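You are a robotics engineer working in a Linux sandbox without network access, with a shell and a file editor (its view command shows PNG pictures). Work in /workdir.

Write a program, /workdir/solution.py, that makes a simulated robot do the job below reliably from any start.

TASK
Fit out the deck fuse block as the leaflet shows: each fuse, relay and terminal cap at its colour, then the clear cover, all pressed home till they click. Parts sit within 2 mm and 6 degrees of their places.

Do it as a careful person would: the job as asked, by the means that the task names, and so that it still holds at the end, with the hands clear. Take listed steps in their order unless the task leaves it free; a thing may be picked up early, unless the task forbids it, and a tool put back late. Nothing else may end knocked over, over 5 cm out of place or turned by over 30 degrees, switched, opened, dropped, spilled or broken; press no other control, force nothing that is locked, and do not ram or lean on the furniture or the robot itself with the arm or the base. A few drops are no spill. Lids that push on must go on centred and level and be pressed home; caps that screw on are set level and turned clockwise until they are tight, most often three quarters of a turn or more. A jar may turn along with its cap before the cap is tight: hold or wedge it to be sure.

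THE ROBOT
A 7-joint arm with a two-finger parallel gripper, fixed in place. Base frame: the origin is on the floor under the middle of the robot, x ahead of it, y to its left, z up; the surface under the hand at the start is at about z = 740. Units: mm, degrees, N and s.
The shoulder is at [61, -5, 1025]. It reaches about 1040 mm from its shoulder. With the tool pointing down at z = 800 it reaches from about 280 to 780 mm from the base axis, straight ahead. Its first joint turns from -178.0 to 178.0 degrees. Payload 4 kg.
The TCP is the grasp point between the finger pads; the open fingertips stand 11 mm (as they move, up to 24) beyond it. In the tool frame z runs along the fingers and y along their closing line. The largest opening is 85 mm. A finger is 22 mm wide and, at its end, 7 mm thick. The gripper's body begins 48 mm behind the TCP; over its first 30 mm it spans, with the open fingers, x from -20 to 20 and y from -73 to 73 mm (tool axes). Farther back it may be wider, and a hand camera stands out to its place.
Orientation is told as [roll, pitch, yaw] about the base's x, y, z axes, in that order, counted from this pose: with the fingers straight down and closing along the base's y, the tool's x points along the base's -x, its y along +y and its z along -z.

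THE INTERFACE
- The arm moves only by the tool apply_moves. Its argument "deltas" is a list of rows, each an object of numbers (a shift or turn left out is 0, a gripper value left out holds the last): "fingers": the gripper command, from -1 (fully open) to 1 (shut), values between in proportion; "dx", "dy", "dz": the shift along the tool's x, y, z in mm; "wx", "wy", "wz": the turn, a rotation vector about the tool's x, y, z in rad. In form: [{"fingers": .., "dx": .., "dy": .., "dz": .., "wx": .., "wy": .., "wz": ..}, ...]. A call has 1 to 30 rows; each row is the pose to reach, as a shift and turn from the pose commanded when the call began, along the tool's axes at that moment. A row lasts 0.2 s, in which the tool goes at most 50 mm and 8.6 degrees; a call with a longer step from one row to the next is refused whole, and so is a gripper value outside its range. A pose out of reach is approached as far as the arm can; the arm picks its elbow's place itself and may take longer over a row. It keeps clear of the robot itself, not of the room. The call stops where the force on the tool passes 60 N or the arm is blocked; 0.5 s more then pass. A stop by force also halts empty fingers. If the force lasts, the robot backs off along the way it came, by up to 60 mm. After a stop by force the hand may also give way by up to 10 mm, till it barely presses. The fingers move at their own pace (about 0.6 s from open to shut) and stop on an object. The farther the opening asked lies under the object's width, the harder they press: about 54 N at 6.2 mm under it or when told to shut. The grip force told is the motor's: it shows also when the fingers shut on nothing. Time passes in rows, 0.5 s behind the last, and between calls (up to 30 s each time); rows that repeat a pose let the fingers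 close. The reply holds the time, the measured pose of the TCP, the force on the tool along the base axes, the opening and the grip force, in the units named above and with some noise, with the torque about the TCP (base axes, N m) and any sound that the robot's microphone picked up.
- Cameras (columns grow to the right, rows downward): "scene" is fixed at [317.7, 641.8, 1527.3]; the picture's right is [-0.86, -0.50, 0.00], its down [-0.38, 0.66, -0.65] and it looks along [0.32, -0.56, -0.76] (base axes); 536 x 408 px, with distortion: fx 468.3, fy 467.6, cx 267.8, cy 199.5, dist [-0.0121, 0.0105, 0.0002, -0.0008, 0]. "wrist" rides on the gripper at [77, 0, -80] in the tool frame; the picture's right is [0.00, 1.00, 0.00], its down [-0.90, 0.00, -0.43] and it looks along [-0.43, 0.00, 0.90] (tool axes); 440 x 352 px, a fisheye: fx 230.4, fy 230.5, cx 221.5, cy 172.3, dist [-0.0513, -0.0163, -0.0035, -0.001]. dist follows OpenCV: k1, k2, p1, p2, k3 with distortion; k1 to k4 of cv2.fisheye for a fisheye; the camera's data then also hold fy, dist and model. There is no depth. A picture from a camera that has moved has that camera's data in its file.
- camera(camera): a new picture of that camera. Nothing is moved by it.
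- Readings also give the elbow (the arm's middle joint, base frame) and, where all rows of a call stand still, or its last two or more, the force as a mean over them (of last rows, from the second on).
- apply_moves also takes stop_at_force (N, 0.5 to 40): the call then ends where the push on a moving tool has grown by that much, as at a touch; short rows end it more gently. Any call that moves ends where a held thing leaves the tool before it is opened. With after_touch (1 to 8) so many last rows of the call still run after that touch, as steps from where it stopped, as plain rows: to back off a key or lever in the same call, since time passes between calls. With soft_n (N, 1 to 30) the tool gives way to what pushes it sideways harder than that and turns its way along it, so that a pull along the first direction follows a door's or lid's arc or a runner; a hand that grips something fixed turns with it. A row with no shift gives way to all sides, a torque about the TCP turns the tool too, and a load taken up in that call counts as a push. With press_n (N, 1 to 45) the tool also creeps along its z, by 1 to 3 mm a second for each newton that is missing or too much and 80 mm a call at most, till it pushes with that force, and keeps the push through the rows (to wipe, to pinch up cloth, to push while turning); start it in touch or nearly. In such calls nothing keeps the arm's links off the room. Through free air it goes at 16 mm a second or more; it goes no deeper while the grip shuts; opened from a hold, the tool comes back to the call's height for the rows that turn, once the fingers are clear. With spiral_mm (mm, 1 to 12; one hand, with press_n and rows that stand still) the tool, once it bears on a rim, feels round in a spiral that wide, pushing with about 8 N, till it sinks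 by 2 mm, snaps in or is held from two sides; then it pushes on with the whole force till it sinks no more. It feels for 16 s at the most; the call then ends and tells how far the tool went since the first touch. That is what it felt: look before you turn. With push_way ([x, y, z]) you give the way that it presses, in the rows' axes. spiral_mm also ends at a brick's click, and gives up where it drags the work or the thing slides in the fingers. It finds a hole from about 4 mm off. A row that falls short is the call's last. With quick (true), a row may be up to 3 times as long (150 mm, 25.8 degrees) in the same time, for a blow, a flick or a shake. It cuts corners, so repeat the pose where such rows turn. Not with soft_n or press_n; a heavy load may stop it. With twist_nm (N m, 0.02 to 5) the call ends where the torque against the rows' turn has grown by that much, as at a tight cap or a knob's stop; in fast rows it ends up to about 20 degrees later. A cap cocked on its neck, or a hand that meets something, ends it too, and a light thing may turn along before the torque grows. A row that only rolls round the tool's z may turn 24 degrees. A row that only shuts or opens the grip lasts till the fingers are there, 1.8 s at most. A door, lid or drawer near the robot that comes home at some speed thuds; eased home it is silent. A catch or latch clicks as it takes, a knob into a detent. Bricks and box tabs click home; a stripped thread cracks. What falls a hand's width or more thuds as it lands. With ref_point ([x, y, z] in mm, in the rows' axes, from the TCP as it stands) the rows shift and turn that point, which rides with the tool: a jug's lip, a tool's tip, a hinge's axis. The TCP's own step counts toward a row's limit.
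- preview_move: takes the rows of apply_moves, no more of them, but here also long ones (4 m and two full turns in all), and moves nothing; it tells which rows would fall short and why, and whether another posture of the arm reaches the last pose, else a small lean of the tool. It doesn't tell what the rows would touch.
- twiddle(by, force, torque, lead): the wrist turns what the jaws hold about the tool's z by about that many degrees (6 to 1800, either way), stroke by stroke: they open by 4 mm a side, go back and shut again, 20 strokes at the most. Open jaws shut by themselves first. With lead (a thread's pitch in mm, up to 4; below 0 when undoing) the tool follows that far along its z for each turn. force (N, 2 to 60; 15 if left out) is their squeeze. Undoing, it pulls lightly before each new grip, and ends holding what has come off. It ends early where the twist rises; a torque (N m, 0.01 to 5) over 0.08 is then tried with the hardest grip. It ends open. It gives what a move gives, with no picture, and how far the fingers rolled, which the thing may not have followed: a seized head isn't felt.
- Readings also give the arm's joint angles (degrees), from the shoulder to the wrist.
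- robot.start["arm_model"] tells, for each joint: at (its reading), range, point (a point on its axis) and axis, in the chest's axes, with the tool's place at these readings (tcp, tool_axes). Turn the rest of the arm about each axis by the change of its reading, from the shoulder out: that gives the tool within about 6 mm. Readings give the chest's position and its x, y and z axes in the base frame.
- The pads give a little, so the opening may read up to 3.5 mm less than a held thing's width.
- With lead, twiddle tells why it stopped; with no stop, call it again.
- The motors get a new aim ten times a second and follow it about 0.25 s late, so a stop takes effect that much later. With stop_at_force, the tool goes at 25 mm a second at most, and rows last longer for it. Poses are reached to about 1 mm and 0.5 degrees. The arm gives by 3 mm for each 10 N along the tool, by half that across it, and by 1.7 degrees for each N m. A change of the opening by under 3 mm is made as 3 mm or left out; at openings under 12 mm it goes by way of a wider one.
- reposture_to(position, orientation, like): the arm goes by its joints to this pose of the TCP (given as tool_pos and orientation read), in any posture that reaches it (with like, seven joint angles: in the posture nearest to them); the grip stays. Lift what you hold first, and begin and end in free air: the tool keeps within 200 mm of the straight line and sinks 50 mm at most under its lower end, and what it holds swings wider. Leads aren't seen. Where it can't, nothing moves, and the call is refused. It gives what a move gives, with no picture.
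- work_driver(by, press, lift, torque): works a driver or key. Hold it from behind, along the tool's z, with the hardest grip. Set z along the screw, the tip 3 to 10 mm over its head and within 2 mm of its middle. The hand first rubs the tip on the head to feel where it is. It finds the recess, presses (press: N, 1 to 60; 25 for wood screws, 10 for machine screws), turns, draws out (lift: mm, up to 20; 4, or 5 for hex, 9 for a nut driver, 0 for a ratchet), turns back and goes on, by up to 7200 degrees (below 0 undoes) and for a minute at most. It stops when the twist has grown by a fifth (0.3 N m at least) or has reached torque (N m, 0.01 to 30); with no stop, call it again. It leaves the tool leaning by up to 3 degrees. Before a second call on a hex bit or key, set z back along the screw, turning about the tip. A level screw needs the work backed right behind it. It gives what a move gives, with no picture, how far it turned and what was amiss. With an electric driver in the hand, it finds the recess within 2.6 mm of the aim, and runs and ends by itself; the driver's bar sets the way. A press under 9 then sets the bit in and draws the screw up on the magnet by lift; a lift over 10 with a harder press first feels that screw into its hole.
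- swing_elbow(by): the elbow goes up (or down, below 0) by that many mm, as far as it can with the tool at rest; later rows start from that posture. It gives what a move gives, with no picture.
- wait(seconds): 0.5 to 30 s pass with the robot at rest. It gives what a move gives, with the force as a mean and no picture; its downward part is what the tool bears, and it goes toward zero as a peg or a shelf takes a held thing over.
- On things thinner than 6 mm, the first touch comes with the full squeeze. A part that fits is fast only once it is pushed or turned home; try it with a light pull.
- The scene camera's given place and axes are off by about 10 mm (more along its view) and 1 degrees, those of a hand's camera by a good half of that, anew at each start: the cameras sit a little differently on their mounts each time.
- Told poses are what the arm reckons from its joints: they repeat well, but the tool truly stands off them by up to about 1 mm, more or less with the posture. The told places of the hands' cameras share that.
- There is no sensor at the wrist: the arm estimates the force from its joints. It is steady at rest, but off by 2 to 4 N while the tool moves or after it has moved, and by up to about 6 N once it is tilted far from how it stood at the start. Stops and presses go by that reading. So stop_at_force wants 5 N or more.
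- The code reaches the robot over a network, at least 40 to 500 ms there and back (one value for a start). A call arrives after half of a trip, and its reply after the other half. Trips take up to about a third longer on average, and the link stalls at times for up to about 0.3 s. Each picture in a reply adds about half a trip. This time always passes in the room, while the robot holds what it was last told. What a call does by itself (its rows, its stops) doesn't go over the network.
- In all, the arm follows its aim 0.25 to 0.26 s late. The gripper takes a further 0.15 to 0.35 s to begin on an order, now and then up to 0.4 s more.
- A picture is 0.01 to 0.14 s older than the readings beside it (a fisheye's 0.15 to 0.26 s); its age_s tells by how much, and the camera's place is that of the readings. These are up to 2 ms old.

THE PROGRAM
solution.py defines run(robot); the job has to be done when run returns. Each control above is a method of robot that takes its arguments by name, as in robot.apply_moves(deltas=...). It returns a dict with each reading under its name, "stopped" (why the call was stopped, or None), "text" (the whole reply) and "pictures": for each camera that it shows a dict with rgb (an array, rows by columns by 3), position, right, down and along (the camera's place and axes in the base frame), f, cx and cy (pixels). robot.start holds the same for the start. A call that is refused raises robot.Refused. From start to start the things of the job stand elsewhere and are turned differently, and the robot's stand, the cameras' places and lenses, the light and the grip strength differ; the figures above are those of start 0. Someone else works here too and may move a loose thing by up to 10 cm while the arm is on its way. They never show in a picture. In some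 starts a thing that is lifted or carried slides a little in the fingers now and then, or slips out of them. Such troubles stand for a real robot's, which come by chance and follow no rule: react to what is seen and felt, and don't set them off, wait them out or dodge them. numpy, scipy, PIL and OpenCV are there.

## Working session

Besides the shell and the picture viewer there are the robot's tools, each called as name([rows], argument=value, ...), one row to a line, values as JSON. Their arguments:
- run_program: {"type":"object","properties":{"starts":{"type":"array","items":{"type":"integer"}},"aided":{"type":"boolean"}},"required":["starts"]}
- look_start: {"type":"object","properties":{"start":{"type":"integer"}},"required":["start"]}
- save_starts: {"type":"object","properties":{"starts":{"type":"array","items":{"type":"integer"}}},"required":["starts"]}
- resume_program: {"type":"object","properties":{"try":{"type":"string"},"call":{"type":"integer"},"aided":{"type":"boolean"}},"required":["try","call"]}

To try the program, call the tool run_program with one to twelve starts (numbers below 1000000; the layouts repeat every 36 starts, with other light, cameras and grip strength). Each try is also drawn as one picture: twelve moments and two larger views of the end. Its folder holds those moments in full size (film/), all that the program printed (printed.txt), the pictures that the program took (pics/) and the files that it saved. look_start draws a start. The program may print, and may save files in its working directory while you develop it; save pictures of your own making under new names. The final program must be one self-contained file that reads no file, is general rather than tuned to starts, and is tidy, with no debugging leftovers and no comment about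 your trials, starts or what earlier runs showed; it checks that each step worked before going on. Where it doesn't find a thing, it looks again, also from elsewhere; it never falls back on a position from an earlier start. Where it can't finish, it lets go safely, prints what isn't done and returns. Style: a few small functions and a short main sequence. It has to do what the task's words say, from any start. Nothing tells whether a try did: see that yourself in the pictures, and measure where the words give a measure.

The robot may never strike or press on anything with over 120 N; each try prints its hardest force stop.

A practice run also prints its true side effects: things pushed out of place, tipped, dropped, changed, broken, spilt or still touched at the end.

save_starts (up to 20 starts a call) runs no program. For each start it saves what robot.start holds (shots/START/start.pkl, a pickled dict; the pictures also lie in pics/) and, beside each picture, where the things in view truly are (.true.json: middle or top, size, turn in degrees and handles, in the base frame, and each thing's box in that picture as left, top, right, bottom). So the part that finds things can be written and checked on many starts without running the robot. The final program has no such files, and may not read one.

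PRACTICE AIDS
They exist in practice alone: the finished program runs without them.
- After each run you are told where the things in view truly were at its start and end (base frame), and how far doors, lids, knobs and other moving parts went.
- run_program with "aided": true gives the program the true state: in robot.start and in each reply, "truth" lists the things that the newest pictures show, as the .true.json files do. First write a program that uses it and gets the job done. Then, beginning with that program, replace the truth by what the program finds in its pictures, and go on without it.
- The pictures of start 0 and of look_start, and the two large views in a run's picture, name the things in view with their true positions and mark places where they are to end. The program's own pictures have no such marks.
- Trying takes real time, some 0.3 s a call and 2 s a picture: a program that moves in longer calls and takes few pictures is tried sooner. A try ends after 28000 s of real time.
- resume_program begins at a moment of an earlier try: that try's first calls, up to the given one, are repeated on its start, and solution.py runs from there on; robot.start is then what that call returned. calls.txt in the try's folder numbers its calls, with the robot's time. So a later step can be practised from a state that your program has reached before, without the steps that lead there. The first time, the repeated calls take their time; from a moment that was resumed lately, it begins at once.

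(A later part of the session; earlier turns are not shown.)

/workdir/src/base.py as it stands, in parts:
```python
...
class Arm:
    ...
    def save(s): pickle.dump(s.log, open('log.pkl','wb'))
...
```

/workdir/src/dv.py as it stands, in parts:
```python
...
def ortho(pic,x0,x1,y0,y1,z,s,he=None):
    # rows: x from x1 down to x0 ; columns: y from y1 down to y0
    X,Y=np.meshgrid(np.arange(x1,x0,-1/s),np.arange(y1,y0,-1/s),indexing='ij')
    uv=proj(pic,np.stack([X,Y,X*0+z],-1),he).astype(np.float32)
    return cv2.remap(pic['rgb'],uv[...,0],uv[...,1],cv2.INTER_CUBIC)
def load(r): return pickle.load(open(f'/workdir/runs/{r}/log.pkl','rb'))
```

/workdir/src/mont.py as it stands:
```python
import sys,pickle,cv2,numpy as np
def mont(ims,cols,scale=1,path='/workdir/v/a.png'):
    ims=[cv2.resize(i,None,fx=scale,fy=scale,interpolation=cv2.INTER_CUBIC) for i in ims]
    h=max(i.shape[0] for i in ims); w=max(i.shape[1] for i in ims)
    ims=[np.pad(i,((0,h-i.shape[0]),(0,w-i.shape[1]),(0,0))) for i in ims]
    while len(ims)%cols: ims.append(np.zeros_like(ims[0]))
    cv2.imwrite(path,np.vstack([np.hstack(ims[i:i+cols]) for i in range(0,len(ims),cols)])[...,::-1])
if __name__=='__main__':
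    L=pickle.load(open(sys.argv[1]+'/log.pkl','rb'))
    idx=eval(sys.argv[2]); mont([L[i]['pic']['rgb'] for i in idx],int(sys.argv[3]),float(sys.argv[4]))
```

View /workdir/v/a.png

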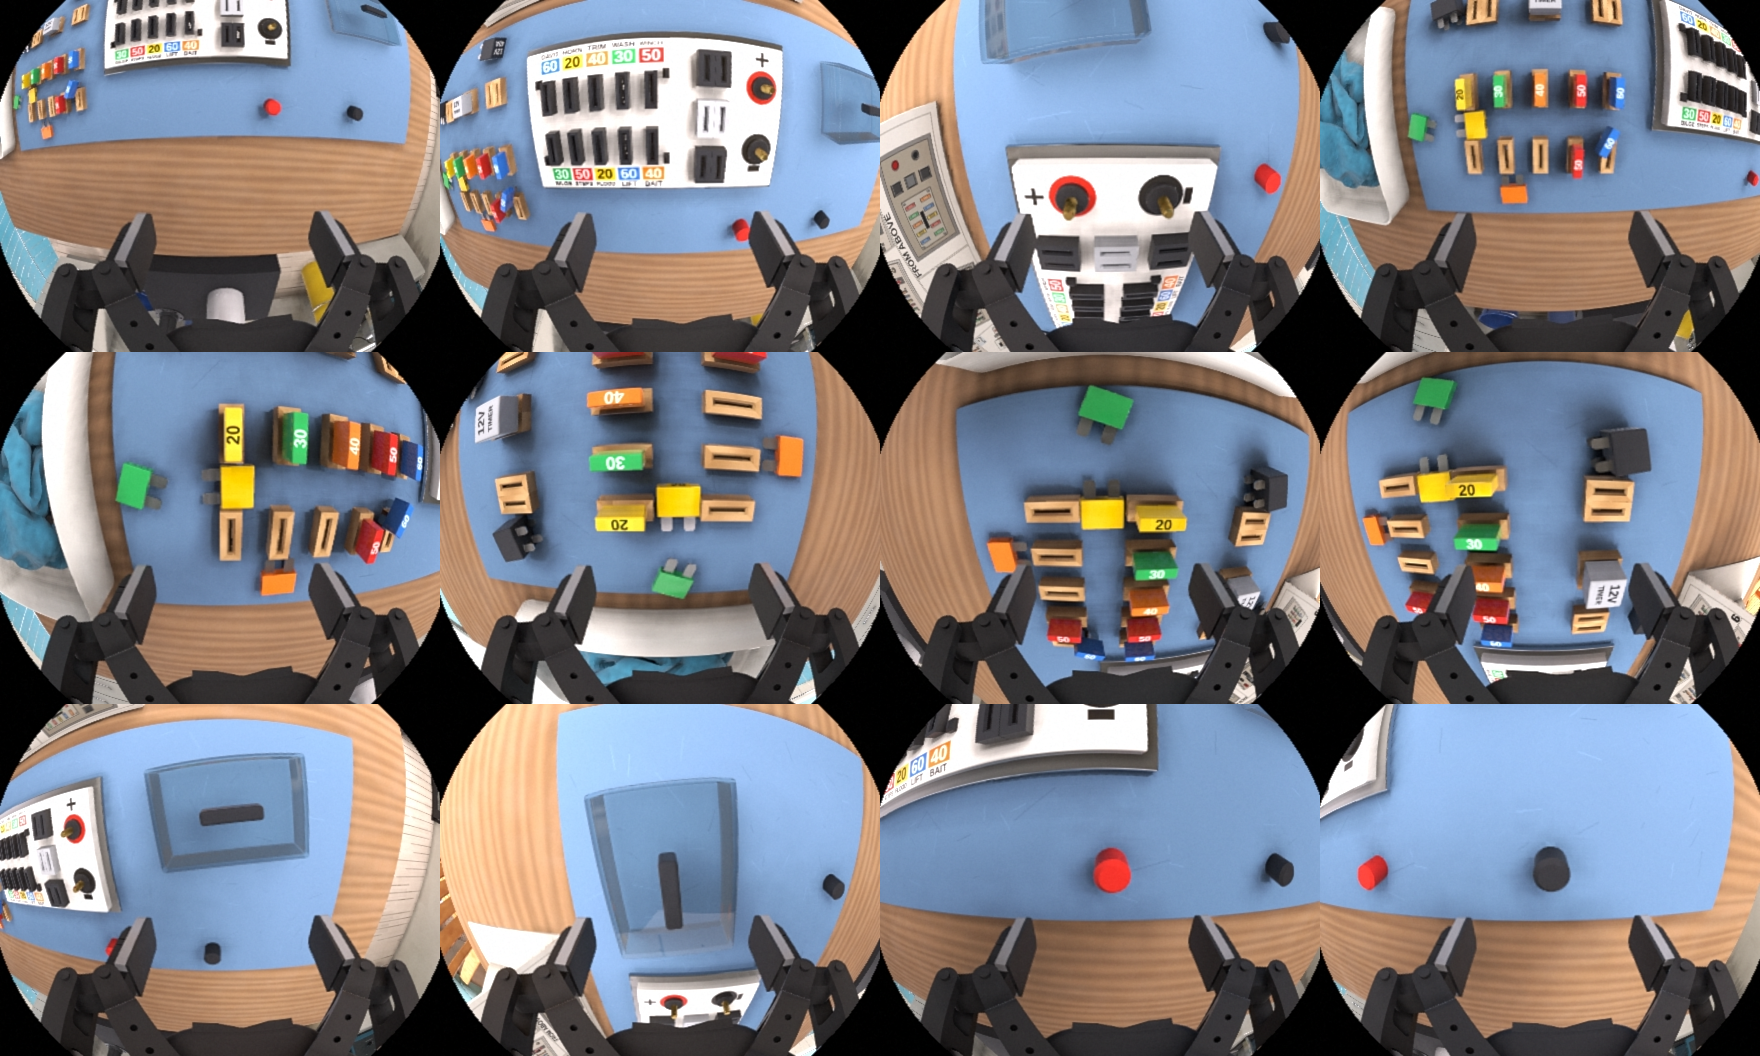

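```bash
cd /workdir/src; cat > t7.py <<'E'
from dv import *
import json
rows=[];ims=[]
for s in range(36):
    st=pickle.load(open(f'../shots/{s}/start.pkl','rb'))
    T=json.load(open(f'../shots/{s}/pics/000_scene.true.json'))['things']
    H=[(-115+70*a,191+36*i) for a in (0,1) for i in range(5)]+[(45,196+62*i) for i in range(3)]
    best=max(((sum(any(abs(t['centre'][0]-x-h[0])<2 and abs(t['centre'][1]-y-h[1])<2 for h in H) for t in T),x,y) for x in range(575,776,25) for y in range(-305,146,25)))
    o=np.array(best[1:])
    rows.append(o)
    pic=st['pictures']['scene']
    im=ortho(pic,o[0]-230,o[0]+400,o[1]-480,o[1]+680,745,0.3).copy()
    ims.append(im)
    out=[]
    for t in T:
        c=np.array(t['centre'])-np.r_[o,749]
        if any(abs(c[0]-h[0])<2 and abs(c[1]-h[1])<2 for h in H) and t['tilt']<3: continue
        n=t['name'].split(); 
        if n[-1] in('fuse','relay'): out.append(f"{n[0][:2] if n[-1]=='fuse' else n[0][:2].upper()}({c[0]:.0f},{c[1]:.0f},{c[2]:.0f};{t['tilt']})")
    print(s,o,best[0],' '.join(out))
np.save('origins.npy',rows)
mont(ims,5,1)
E
python t7.py
```

```text
0 [675  45] 7 bl(-95,198,18;7) ye(-81,337,4;90) or(-157,294,4;90) gr(-80,397,4;90) BL(47,356,14;90) BL(107,201,14;90)
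1 [ 625 -155] 9 bl(-147,144,4;90) ye(-77,285,4;90) BL(81,330,14;90) BL(115,209,14;90)
2 [ 675 -155] 8 bl(-121,109,4;90) ye(-127,359,4;90) re(-125,182,18;4) BL(7,307,14;90) BL(124,161,14;90)
3 [ 625 -255] 9 bl(-25,168,4;90) ye(-147,390,4;90) gr(-61,402,4;90) BL(24,411,14;90)
4 [675 -55] 7 bl(-44,163,4;90) ye(-149,337,4;90) ye(-79,323,4;90) gr(-107,392,4;90) BL(9,333,14;90) BL(121,221,14;90)
5 [ 625 -155] 10 bl(-145,167,4;90) re(-114,110,4;90) GR(83,257,14;90)
6 [ 625 -255] 5 bl(-80,170,4;90) ye(-122,405,4;90) ye(-24,395,4;90) or(-76,352,4;90) gr(-115,366,4;90) gr(-25,354,10;109) re(-141,203,13;90) BL(34,368,14;90)
7 [ 625 -205] 8 bl(-141,88,4;90) re(-138,160,4;90) BL(35,350,14;90) GR(10,262,14;90) BL(95,200,14;90)
8 [ 625 -155] 7 bl(-128,144,4;90) ye(-78,354,4;90) ye(-56,406,4;90) gr(-127,362,4;90) gr(-48,315,12;47) BL(111,203,14;90)
9 [ 625 -105] 7 bl(-158,187,4;90) ye(-88,366,4;90) gr(-80,290,12;82) gr(-37,377,4;90) BL(15,404,14;90) BL(23,187,21;0)
10 [ 675 -155] 8 bl(-146,118,4;90) bl(-40,167,4;90) ye(-157,346,4;90) re(-119,167,4;90) BL(81,307,14;90)
11 [ 625 -255] 6 bl(-148,179,4;90) ye(-125,390,4;90) ye(-84,423,3;111) gr(-79,378,4;90) re(-149,212,7;87) BL(71,382,14;90) BL(86,200,14;90)
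12 [ 625 -155] 7 bl(-149,150,4;90) ye(-148,372,4;90) ye(-73,384,4;90) re(-77,171,4;90) BL(75,359,14;90) GR(51,291,19;42)
13 [ 625 -155] 6 bl(-122,93,4;90) bl(-54,169,4;90) ye(-130,358,4;90) re(-150,175,4;90) re(-100,162,4;90) BL(46,368,14;90) BL(84,210,14;90)
14 [ 725 -105] 3 bl(-148,179,4;90) bl(-54,209,18;0) ye(-119,408,4;90) ye(-43,383,4;90) or(-148,281,4;90) or(-45,265,19;8) gr(-137,360,4;90) re(-40,246,13;41) BL(16,347,14;90) BL(77,176,14;90)
15 [ 675 -105] 5 bl(-149,203,4;90) ye(-152,295,4;90) ye(-61,400,4;90) or(-156,255,4;90) gr(-149,369,4;90) gr(-7,301,4;90) re(-77,206,4;90) BL(42,377,14;90)
16 [ 625 -155] 4 bl(-36,161,4;90) ye(-92,358,4;90) ye(-20,366,4;90) or(-103,249,14;52) gr(-151,345,4;90) gr(-7,311,4;90) re(-118,159,4;90) GR(87,263,14;90) BL(93,207,14;90)
17 [ 675 -255] 5 ye(-146,357,4;90) ye(-71,359,4;90) or(-80,284,4;90) gr(-91,396,4;90) gr(-19,393,4;90) BL(75,350,14;90) GR(12,284,14;90) BL(82,179,14;90)
18 [ 625 -105] 6 bl(-128,163,4;90) ye(-121,388,4;90) ye(-36,368,4;90) or(-10,283,4;90) gr(-65,319,12;48) BL(84,369,14;90) BL(95,213,14;90)
19 [ 625 -155] 9 bl(-148,91,4;90) ye(-71,362,4;90) re(-99,165,4;90) BL(7,178,14;90)
20 [ 625 -255] 7 bl(-149,176,4;90) ye(-24,403,4;90) or(-58,279,12;47) gr(-81,375,4;90) re(-79,205,11;90) BL(7,318,14;90)
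21 [ 675 -205] 6 bl(-95,168,4;90) bl(-21,169,4;90) ye(-90,419,4;90) ye(-51,410,4;90) gr(-131,368,4;90) re(-150,229,4;90) BL(27,350,14;90)
22 [675 -55] 4 bl(-142,160,4;90) bl(-57,169,4;90) ye(-81,353,4;90) ye(-48,376,4;90) or(-152,259,4;90) gr(-8,321,4;90) re(-149,217,4;90) BL(66,354,14;90) BL(104,175,14;90)
23 [725 -55] 4 bl(-119,155,4;90) bl(-35,210,13;41) ye(-103,360,4;90) ye(-38,405,4;90) gr(-79,330,4;90) gr(-7,332,4;90) re(-45,229,19;8) BL(84,393,14;90) GR(83,252,14;90)
24 [ 625 -105] 7 bl(-132,154,4;90) ye(-114,384,4;90) gr(-151,286,4;90) gr(-33,382,4;90) BL(55,352,14;90) BL(107,209,14;90)
25 [675 -55] 7 bl(-148,108,4;90) ye(-132,363,4;90) ye(-54,368,4;90) gr(-149,316,4;90) BL(22,377,14;90) BL(106,180,14;90)
26 [ 675 -255] 8 ye(-149,290,4;90) gr(-121,406,4;90) gr(-47,391,4;90) BL(53,412,14;90) BL(109,212,14;90)
27 [ 625 -205] 3 bl(-126,162,4;90) bl(-30,165,4;90) ye(-81,384,4;90) ye(-14,413,4;90) or(-43,359,4;90) gr(-149,351,4;90) gr(-6,273,4;90) BL(55,370,14;90) GR(85,247,14;90) BL(111,192,14;90)
28 [ 675 -155] 8 ye(-152,304,4;90) gr(-97,400,4;90) gr(-52,393,4;90) BL(17,369,14;90) BL(81,194,14;90)
29 [ 675 -255] 5 bl(-79,189,8;62) ye(-99,385,4;90) ye(-51,403,4;90) gr(-138,397,4;90) gr(-20,357,4;90) BL(78,360,14;90) GR(84,251,14;90) BL(83,202,14;90)
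30 [ 625 -105] 8 ye(-113,315,12;47) ye(-36,359,4;90) or(-82,281,4;90) gr(-147,368,4;90) gr(-65,416,4;90)
31 [ 625 -105] 7 bl(-79,235,4;90) ye(-53,364,4;90) re(-119,123,4;90) BL(82,327,14;90) GR(77,254,14;90) BL(150,179,9;180)
32 [675 -55] 5 bl(-146,141,4;90) bl(-81,186,4;90) ye(-97,399,4;90) ye(-46,377,4;90) or(-81,291,9;62) gr(-152,311,4;90) BL(44,391,14;90) BL(88,188,14;90)
33 [ 625 -205] 4 bl(-149,180,4;90) ye(-151,413,4;90) ye(-5,350,4;90) or(-78,313,4;90) gr(-153,305,4;90) gr(-67,367,4;90) re(-102,207,12;47) BL(59,378,14;90) GR(85,264,14;90)
34 [ 625 -105] 3 ye(-138,358,4;90) ye(-20,411,4;90) or(-80,309,10;68) or(-45,265,19;8) gr(-152,304,4;90) gr(-45,366,4;90) re(-150,218,4;90) re(-21,243,13;39) BL(42,369,14;90) BL(116,181,14;90)
35 [ 625 -105] 5 bl(-155,185,4;90) ye(-112,319,18;0) ye(-45,337,19;8) or(-4,307,4;90) gr(-75,391,4;90) gr(-57,318,13;41) BL(84,323,14;90) BL(5,207,14;90)
```

View /workdir/v/a.png

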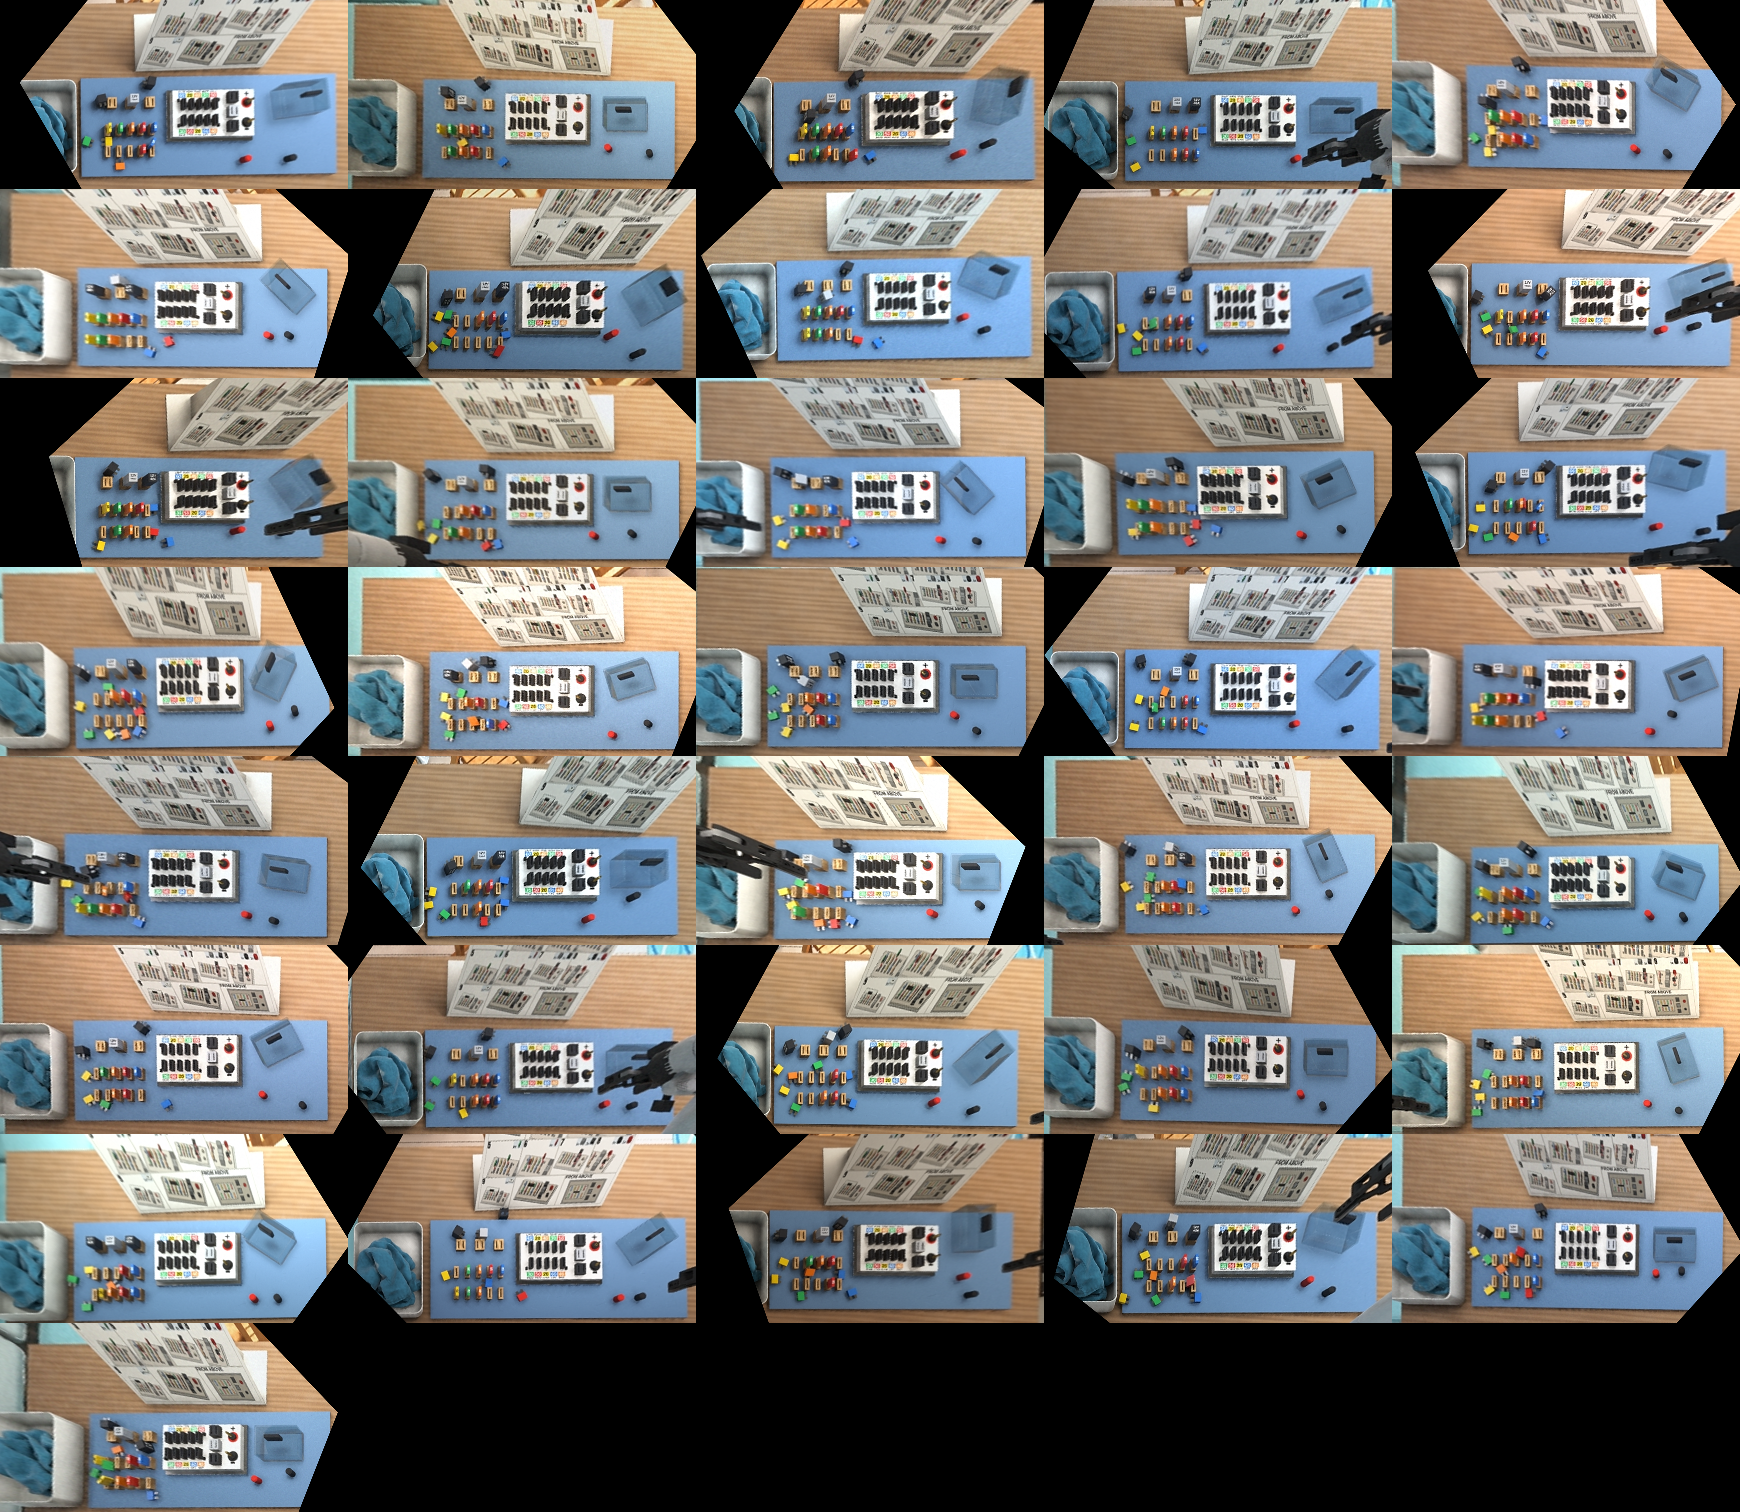

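```bash
cd /workdir; head -30 runs/010_start0/out.txt | cut -c1-260; python -c "
import pickle,json
st=pickle.load(open('shots/0/start.pkl','rb'))
print({k:(v if k not in('pictures','text') else '..') for k,v in st.items()})
print({k:(v if k!='rgb' else v.shape) for k,v in st['pictures']['wrist'].items()})
print({k:(v if k!='rgb' else v.shape) for k,v in st['pictures']['scene'].items()})
"
```

```text
goal [675.  -10.  818.2]
x -4 [-5.1 -0.2] -> [-4.6 -0.3 11.4] [-2.4  0.  10.8]
x -3 [-3.8  0.3] -> [-3.4 -0.2 11.5] [-2.3  0.9  8.5]
x -2 [-3.2 -0.1] -> [-1.4 -0.3  9.4] [0.2 1.2 6.9]
x -1.5 [-2.2  0. ] -> [-1.2 -0.1  9.6] [-0.8  1.   6.7]
x -1 [-1.7 -0.6] -> [-1.  -0.2  9.4] [-1.5 -1.1  8. ]
x 0 [-1.2 -0.1] -> [-0.2 -0.2  9.2] [-2.7  0.2  7.5]
x 1 [ 0.7 -0.8] -> [ 1.3 -0.3  9.4] [-0.2  0.3  8.8]
x 1.5 [0.9 0.1] -> [ 1.7 -0.2  9.4] [-1.7  0.3  8.5]
x 2 [0.8 0. ] -> [ 1.6 -0.3  9.8] [-2.4 -1.2  9.7]
x 3 [ 2.4 -0.8] -> [ 2.   0.1 10.3] [-4.3 -0.1  9.2]
x 4 [3.2 0.4] -> [ 4.2  0.2 11.6] [-2.8  0.   8.3]
y -4 [-0.4 -3.9] -> [ 0.  -4.3 11.6] [-3.1  0.4  9.1]
y -3 [-0.8 -3.2] -> [ 0.1 -3.3 11.5] [-1.9  0.   8. ]
y -2 [-0.6 -1.9] -> [ 0.1 -0.3  9.2] [0.6 1.4 6.1]
y -1.5 [-0.8 -2.5] -> [ 0.  -0.3  9.2] [-1.1  3.5  4.9]
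y -1 [-0.6 -1.8] -> [-0.1 -0.4  9.2] [-1.4  1.8  8.2]
y 0 [-0.5 -0.8] -> [ 0.  -0.2  9.3] [-2.6 -0.6  6. ]
y 1 [-0.9  0.7] -> [-0.2 -0.1  9.3] [-0.9 -1.   8.8]
y 1.5 [-0.4  1. ] -> [ 0.1 -0.3  9.4] [-1.9 -1.8  6.7]
y 2 [-0.6  1.4] -> [-0.2  0.1  9.5] [ 0.3 -2.3  7.2]
y 3 [0.  2.7] -> [ 0.4  2.5 11.5] [ 0.7 -0.7  9.2]
y 4 [-0.8  3.5] -> [ 0.1  3.3 11.2] [-3.  -0.1 10.6]
spiral [2.5, 2] [-1.7  0.   9.5] [1.9, 0.6, 2.8] 8 ]
joints allow a turn about the tool's z of: [210.0, -200.0]
the tool went since the first touch: [-3.5, -0.9, -0.6]
 stopped in row 2: it sank and bears again, or is held from two sides; the commanded pose is now the measured one
spiral [-2, -2.5] [ 0.8 -1.2  8.5] [-0.7, 7.8, 8.5] 17 ]
joints allow a turn about the tool's z of: [210.0, -200.0]
the tool went since the first touch: [2.5, 1.5, -2.8]
{'stopped': None, 'text': '..', 'time_s': 0.0, 'tool_pos': [487.6, -105.9, 1054.6], 'orientation': [0.0, 0.0, 0.0], 'ft_force': [0.0, 0.0, 0.0], 'ft_torque': [0.0, 0.0, 0.0], 'grip_width': 85.1, 'grasp_force': 0.1, 'joint angles': [12.4, 20.2, 38.2, 83.8, -12.5, 80.3, -153.7], 'elbow': [206.9, 25.0, 1417.9], 'chest position': [-0.0, -0.0, 1024.7], 'chest axes': [[1.0, 0.0, 0.0], [0.0, 1.0, 0.0], [0.0, 0.0, 1.0]], 'pictures': '..', 'arm_model': {'at': [12.35, 20.2, 38.25, 83.82, -12.5, 80.25, -153.71], 'range': [[-175.0, 175.0], [-126.0, 126.0], [-175.0, 175.0], [2.0, 145.0], [-175.0, 175.0], [-117.0, 117.0], [-175.0, 175.0]], 'point': [[60.0, 0.0, -128.4], [61.1, -5.2, 0.0], [133.5, 4.1, 197.4], [207.0, 25.3, 393.5], [393.8, -60.0, 357.0], [487.5, -106.1, 339.2], [487.6, -106.0, 171.7]], 'axis': [[0.0, 0.0, 1.0], [-0.2139, 0.9769, 0.0], [-0.3374, -0.0739, -0.9385], [0.3995, 0.8915, -0.2138], [-0.8838, 0.4365, 0.1686], [0.4428, 0.8966, -0.0004], [-0.0005, 0.0007,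 1.0]], 'slides': [False, False, False, False, False, False, False], 'tcp': [487.7, -106.1, 29.7], 'tool_axes': [[-1.0, -0.0002, -0.0005], [-0.0002, 1.0, -0.0007], [0.0005, -0.0007, -1.0]]}}
{'position': array([ 410.6, -106. , 1134. ]), 'right': array([-3.e-04,  1.e+00, -3.e-04]), 'down': array([9.020e-01, 3.000e-04, 4.319e-01]), 'along': array([ 4.319e-01, -2.000e-04, -9.020e-01]), 'f': 230.4, 'cx': 221.5, 'cy': 172.3, 'fy': 230.5, 'dist': array([-0.0513, -0.0163, -0.0035, -0.001 ]), 'model': 'fisheye', 'age_s': 0.211, 'rgb': (352, 440, 3)}
{'position': array([ 317.7,  641.8, 1527.3]), 'right': array([-0.8644, -0.5028,  0.    ]), 'down': array([-0.384 ,  0.6602, -0.6455]), 'along': array([ 0.3246, -0.558 , -0.7638]), 'f': 468.3, 'cx': 267.8, 'cy': 199.5, 'fy': 467.6, 'dist': array([-0.0121,  0.0105,  0.0002, -0.0008,  0.    ]), 'model': 'radial', 'age_s': 0.084, 'rgb': (408, 536, 3)}
```

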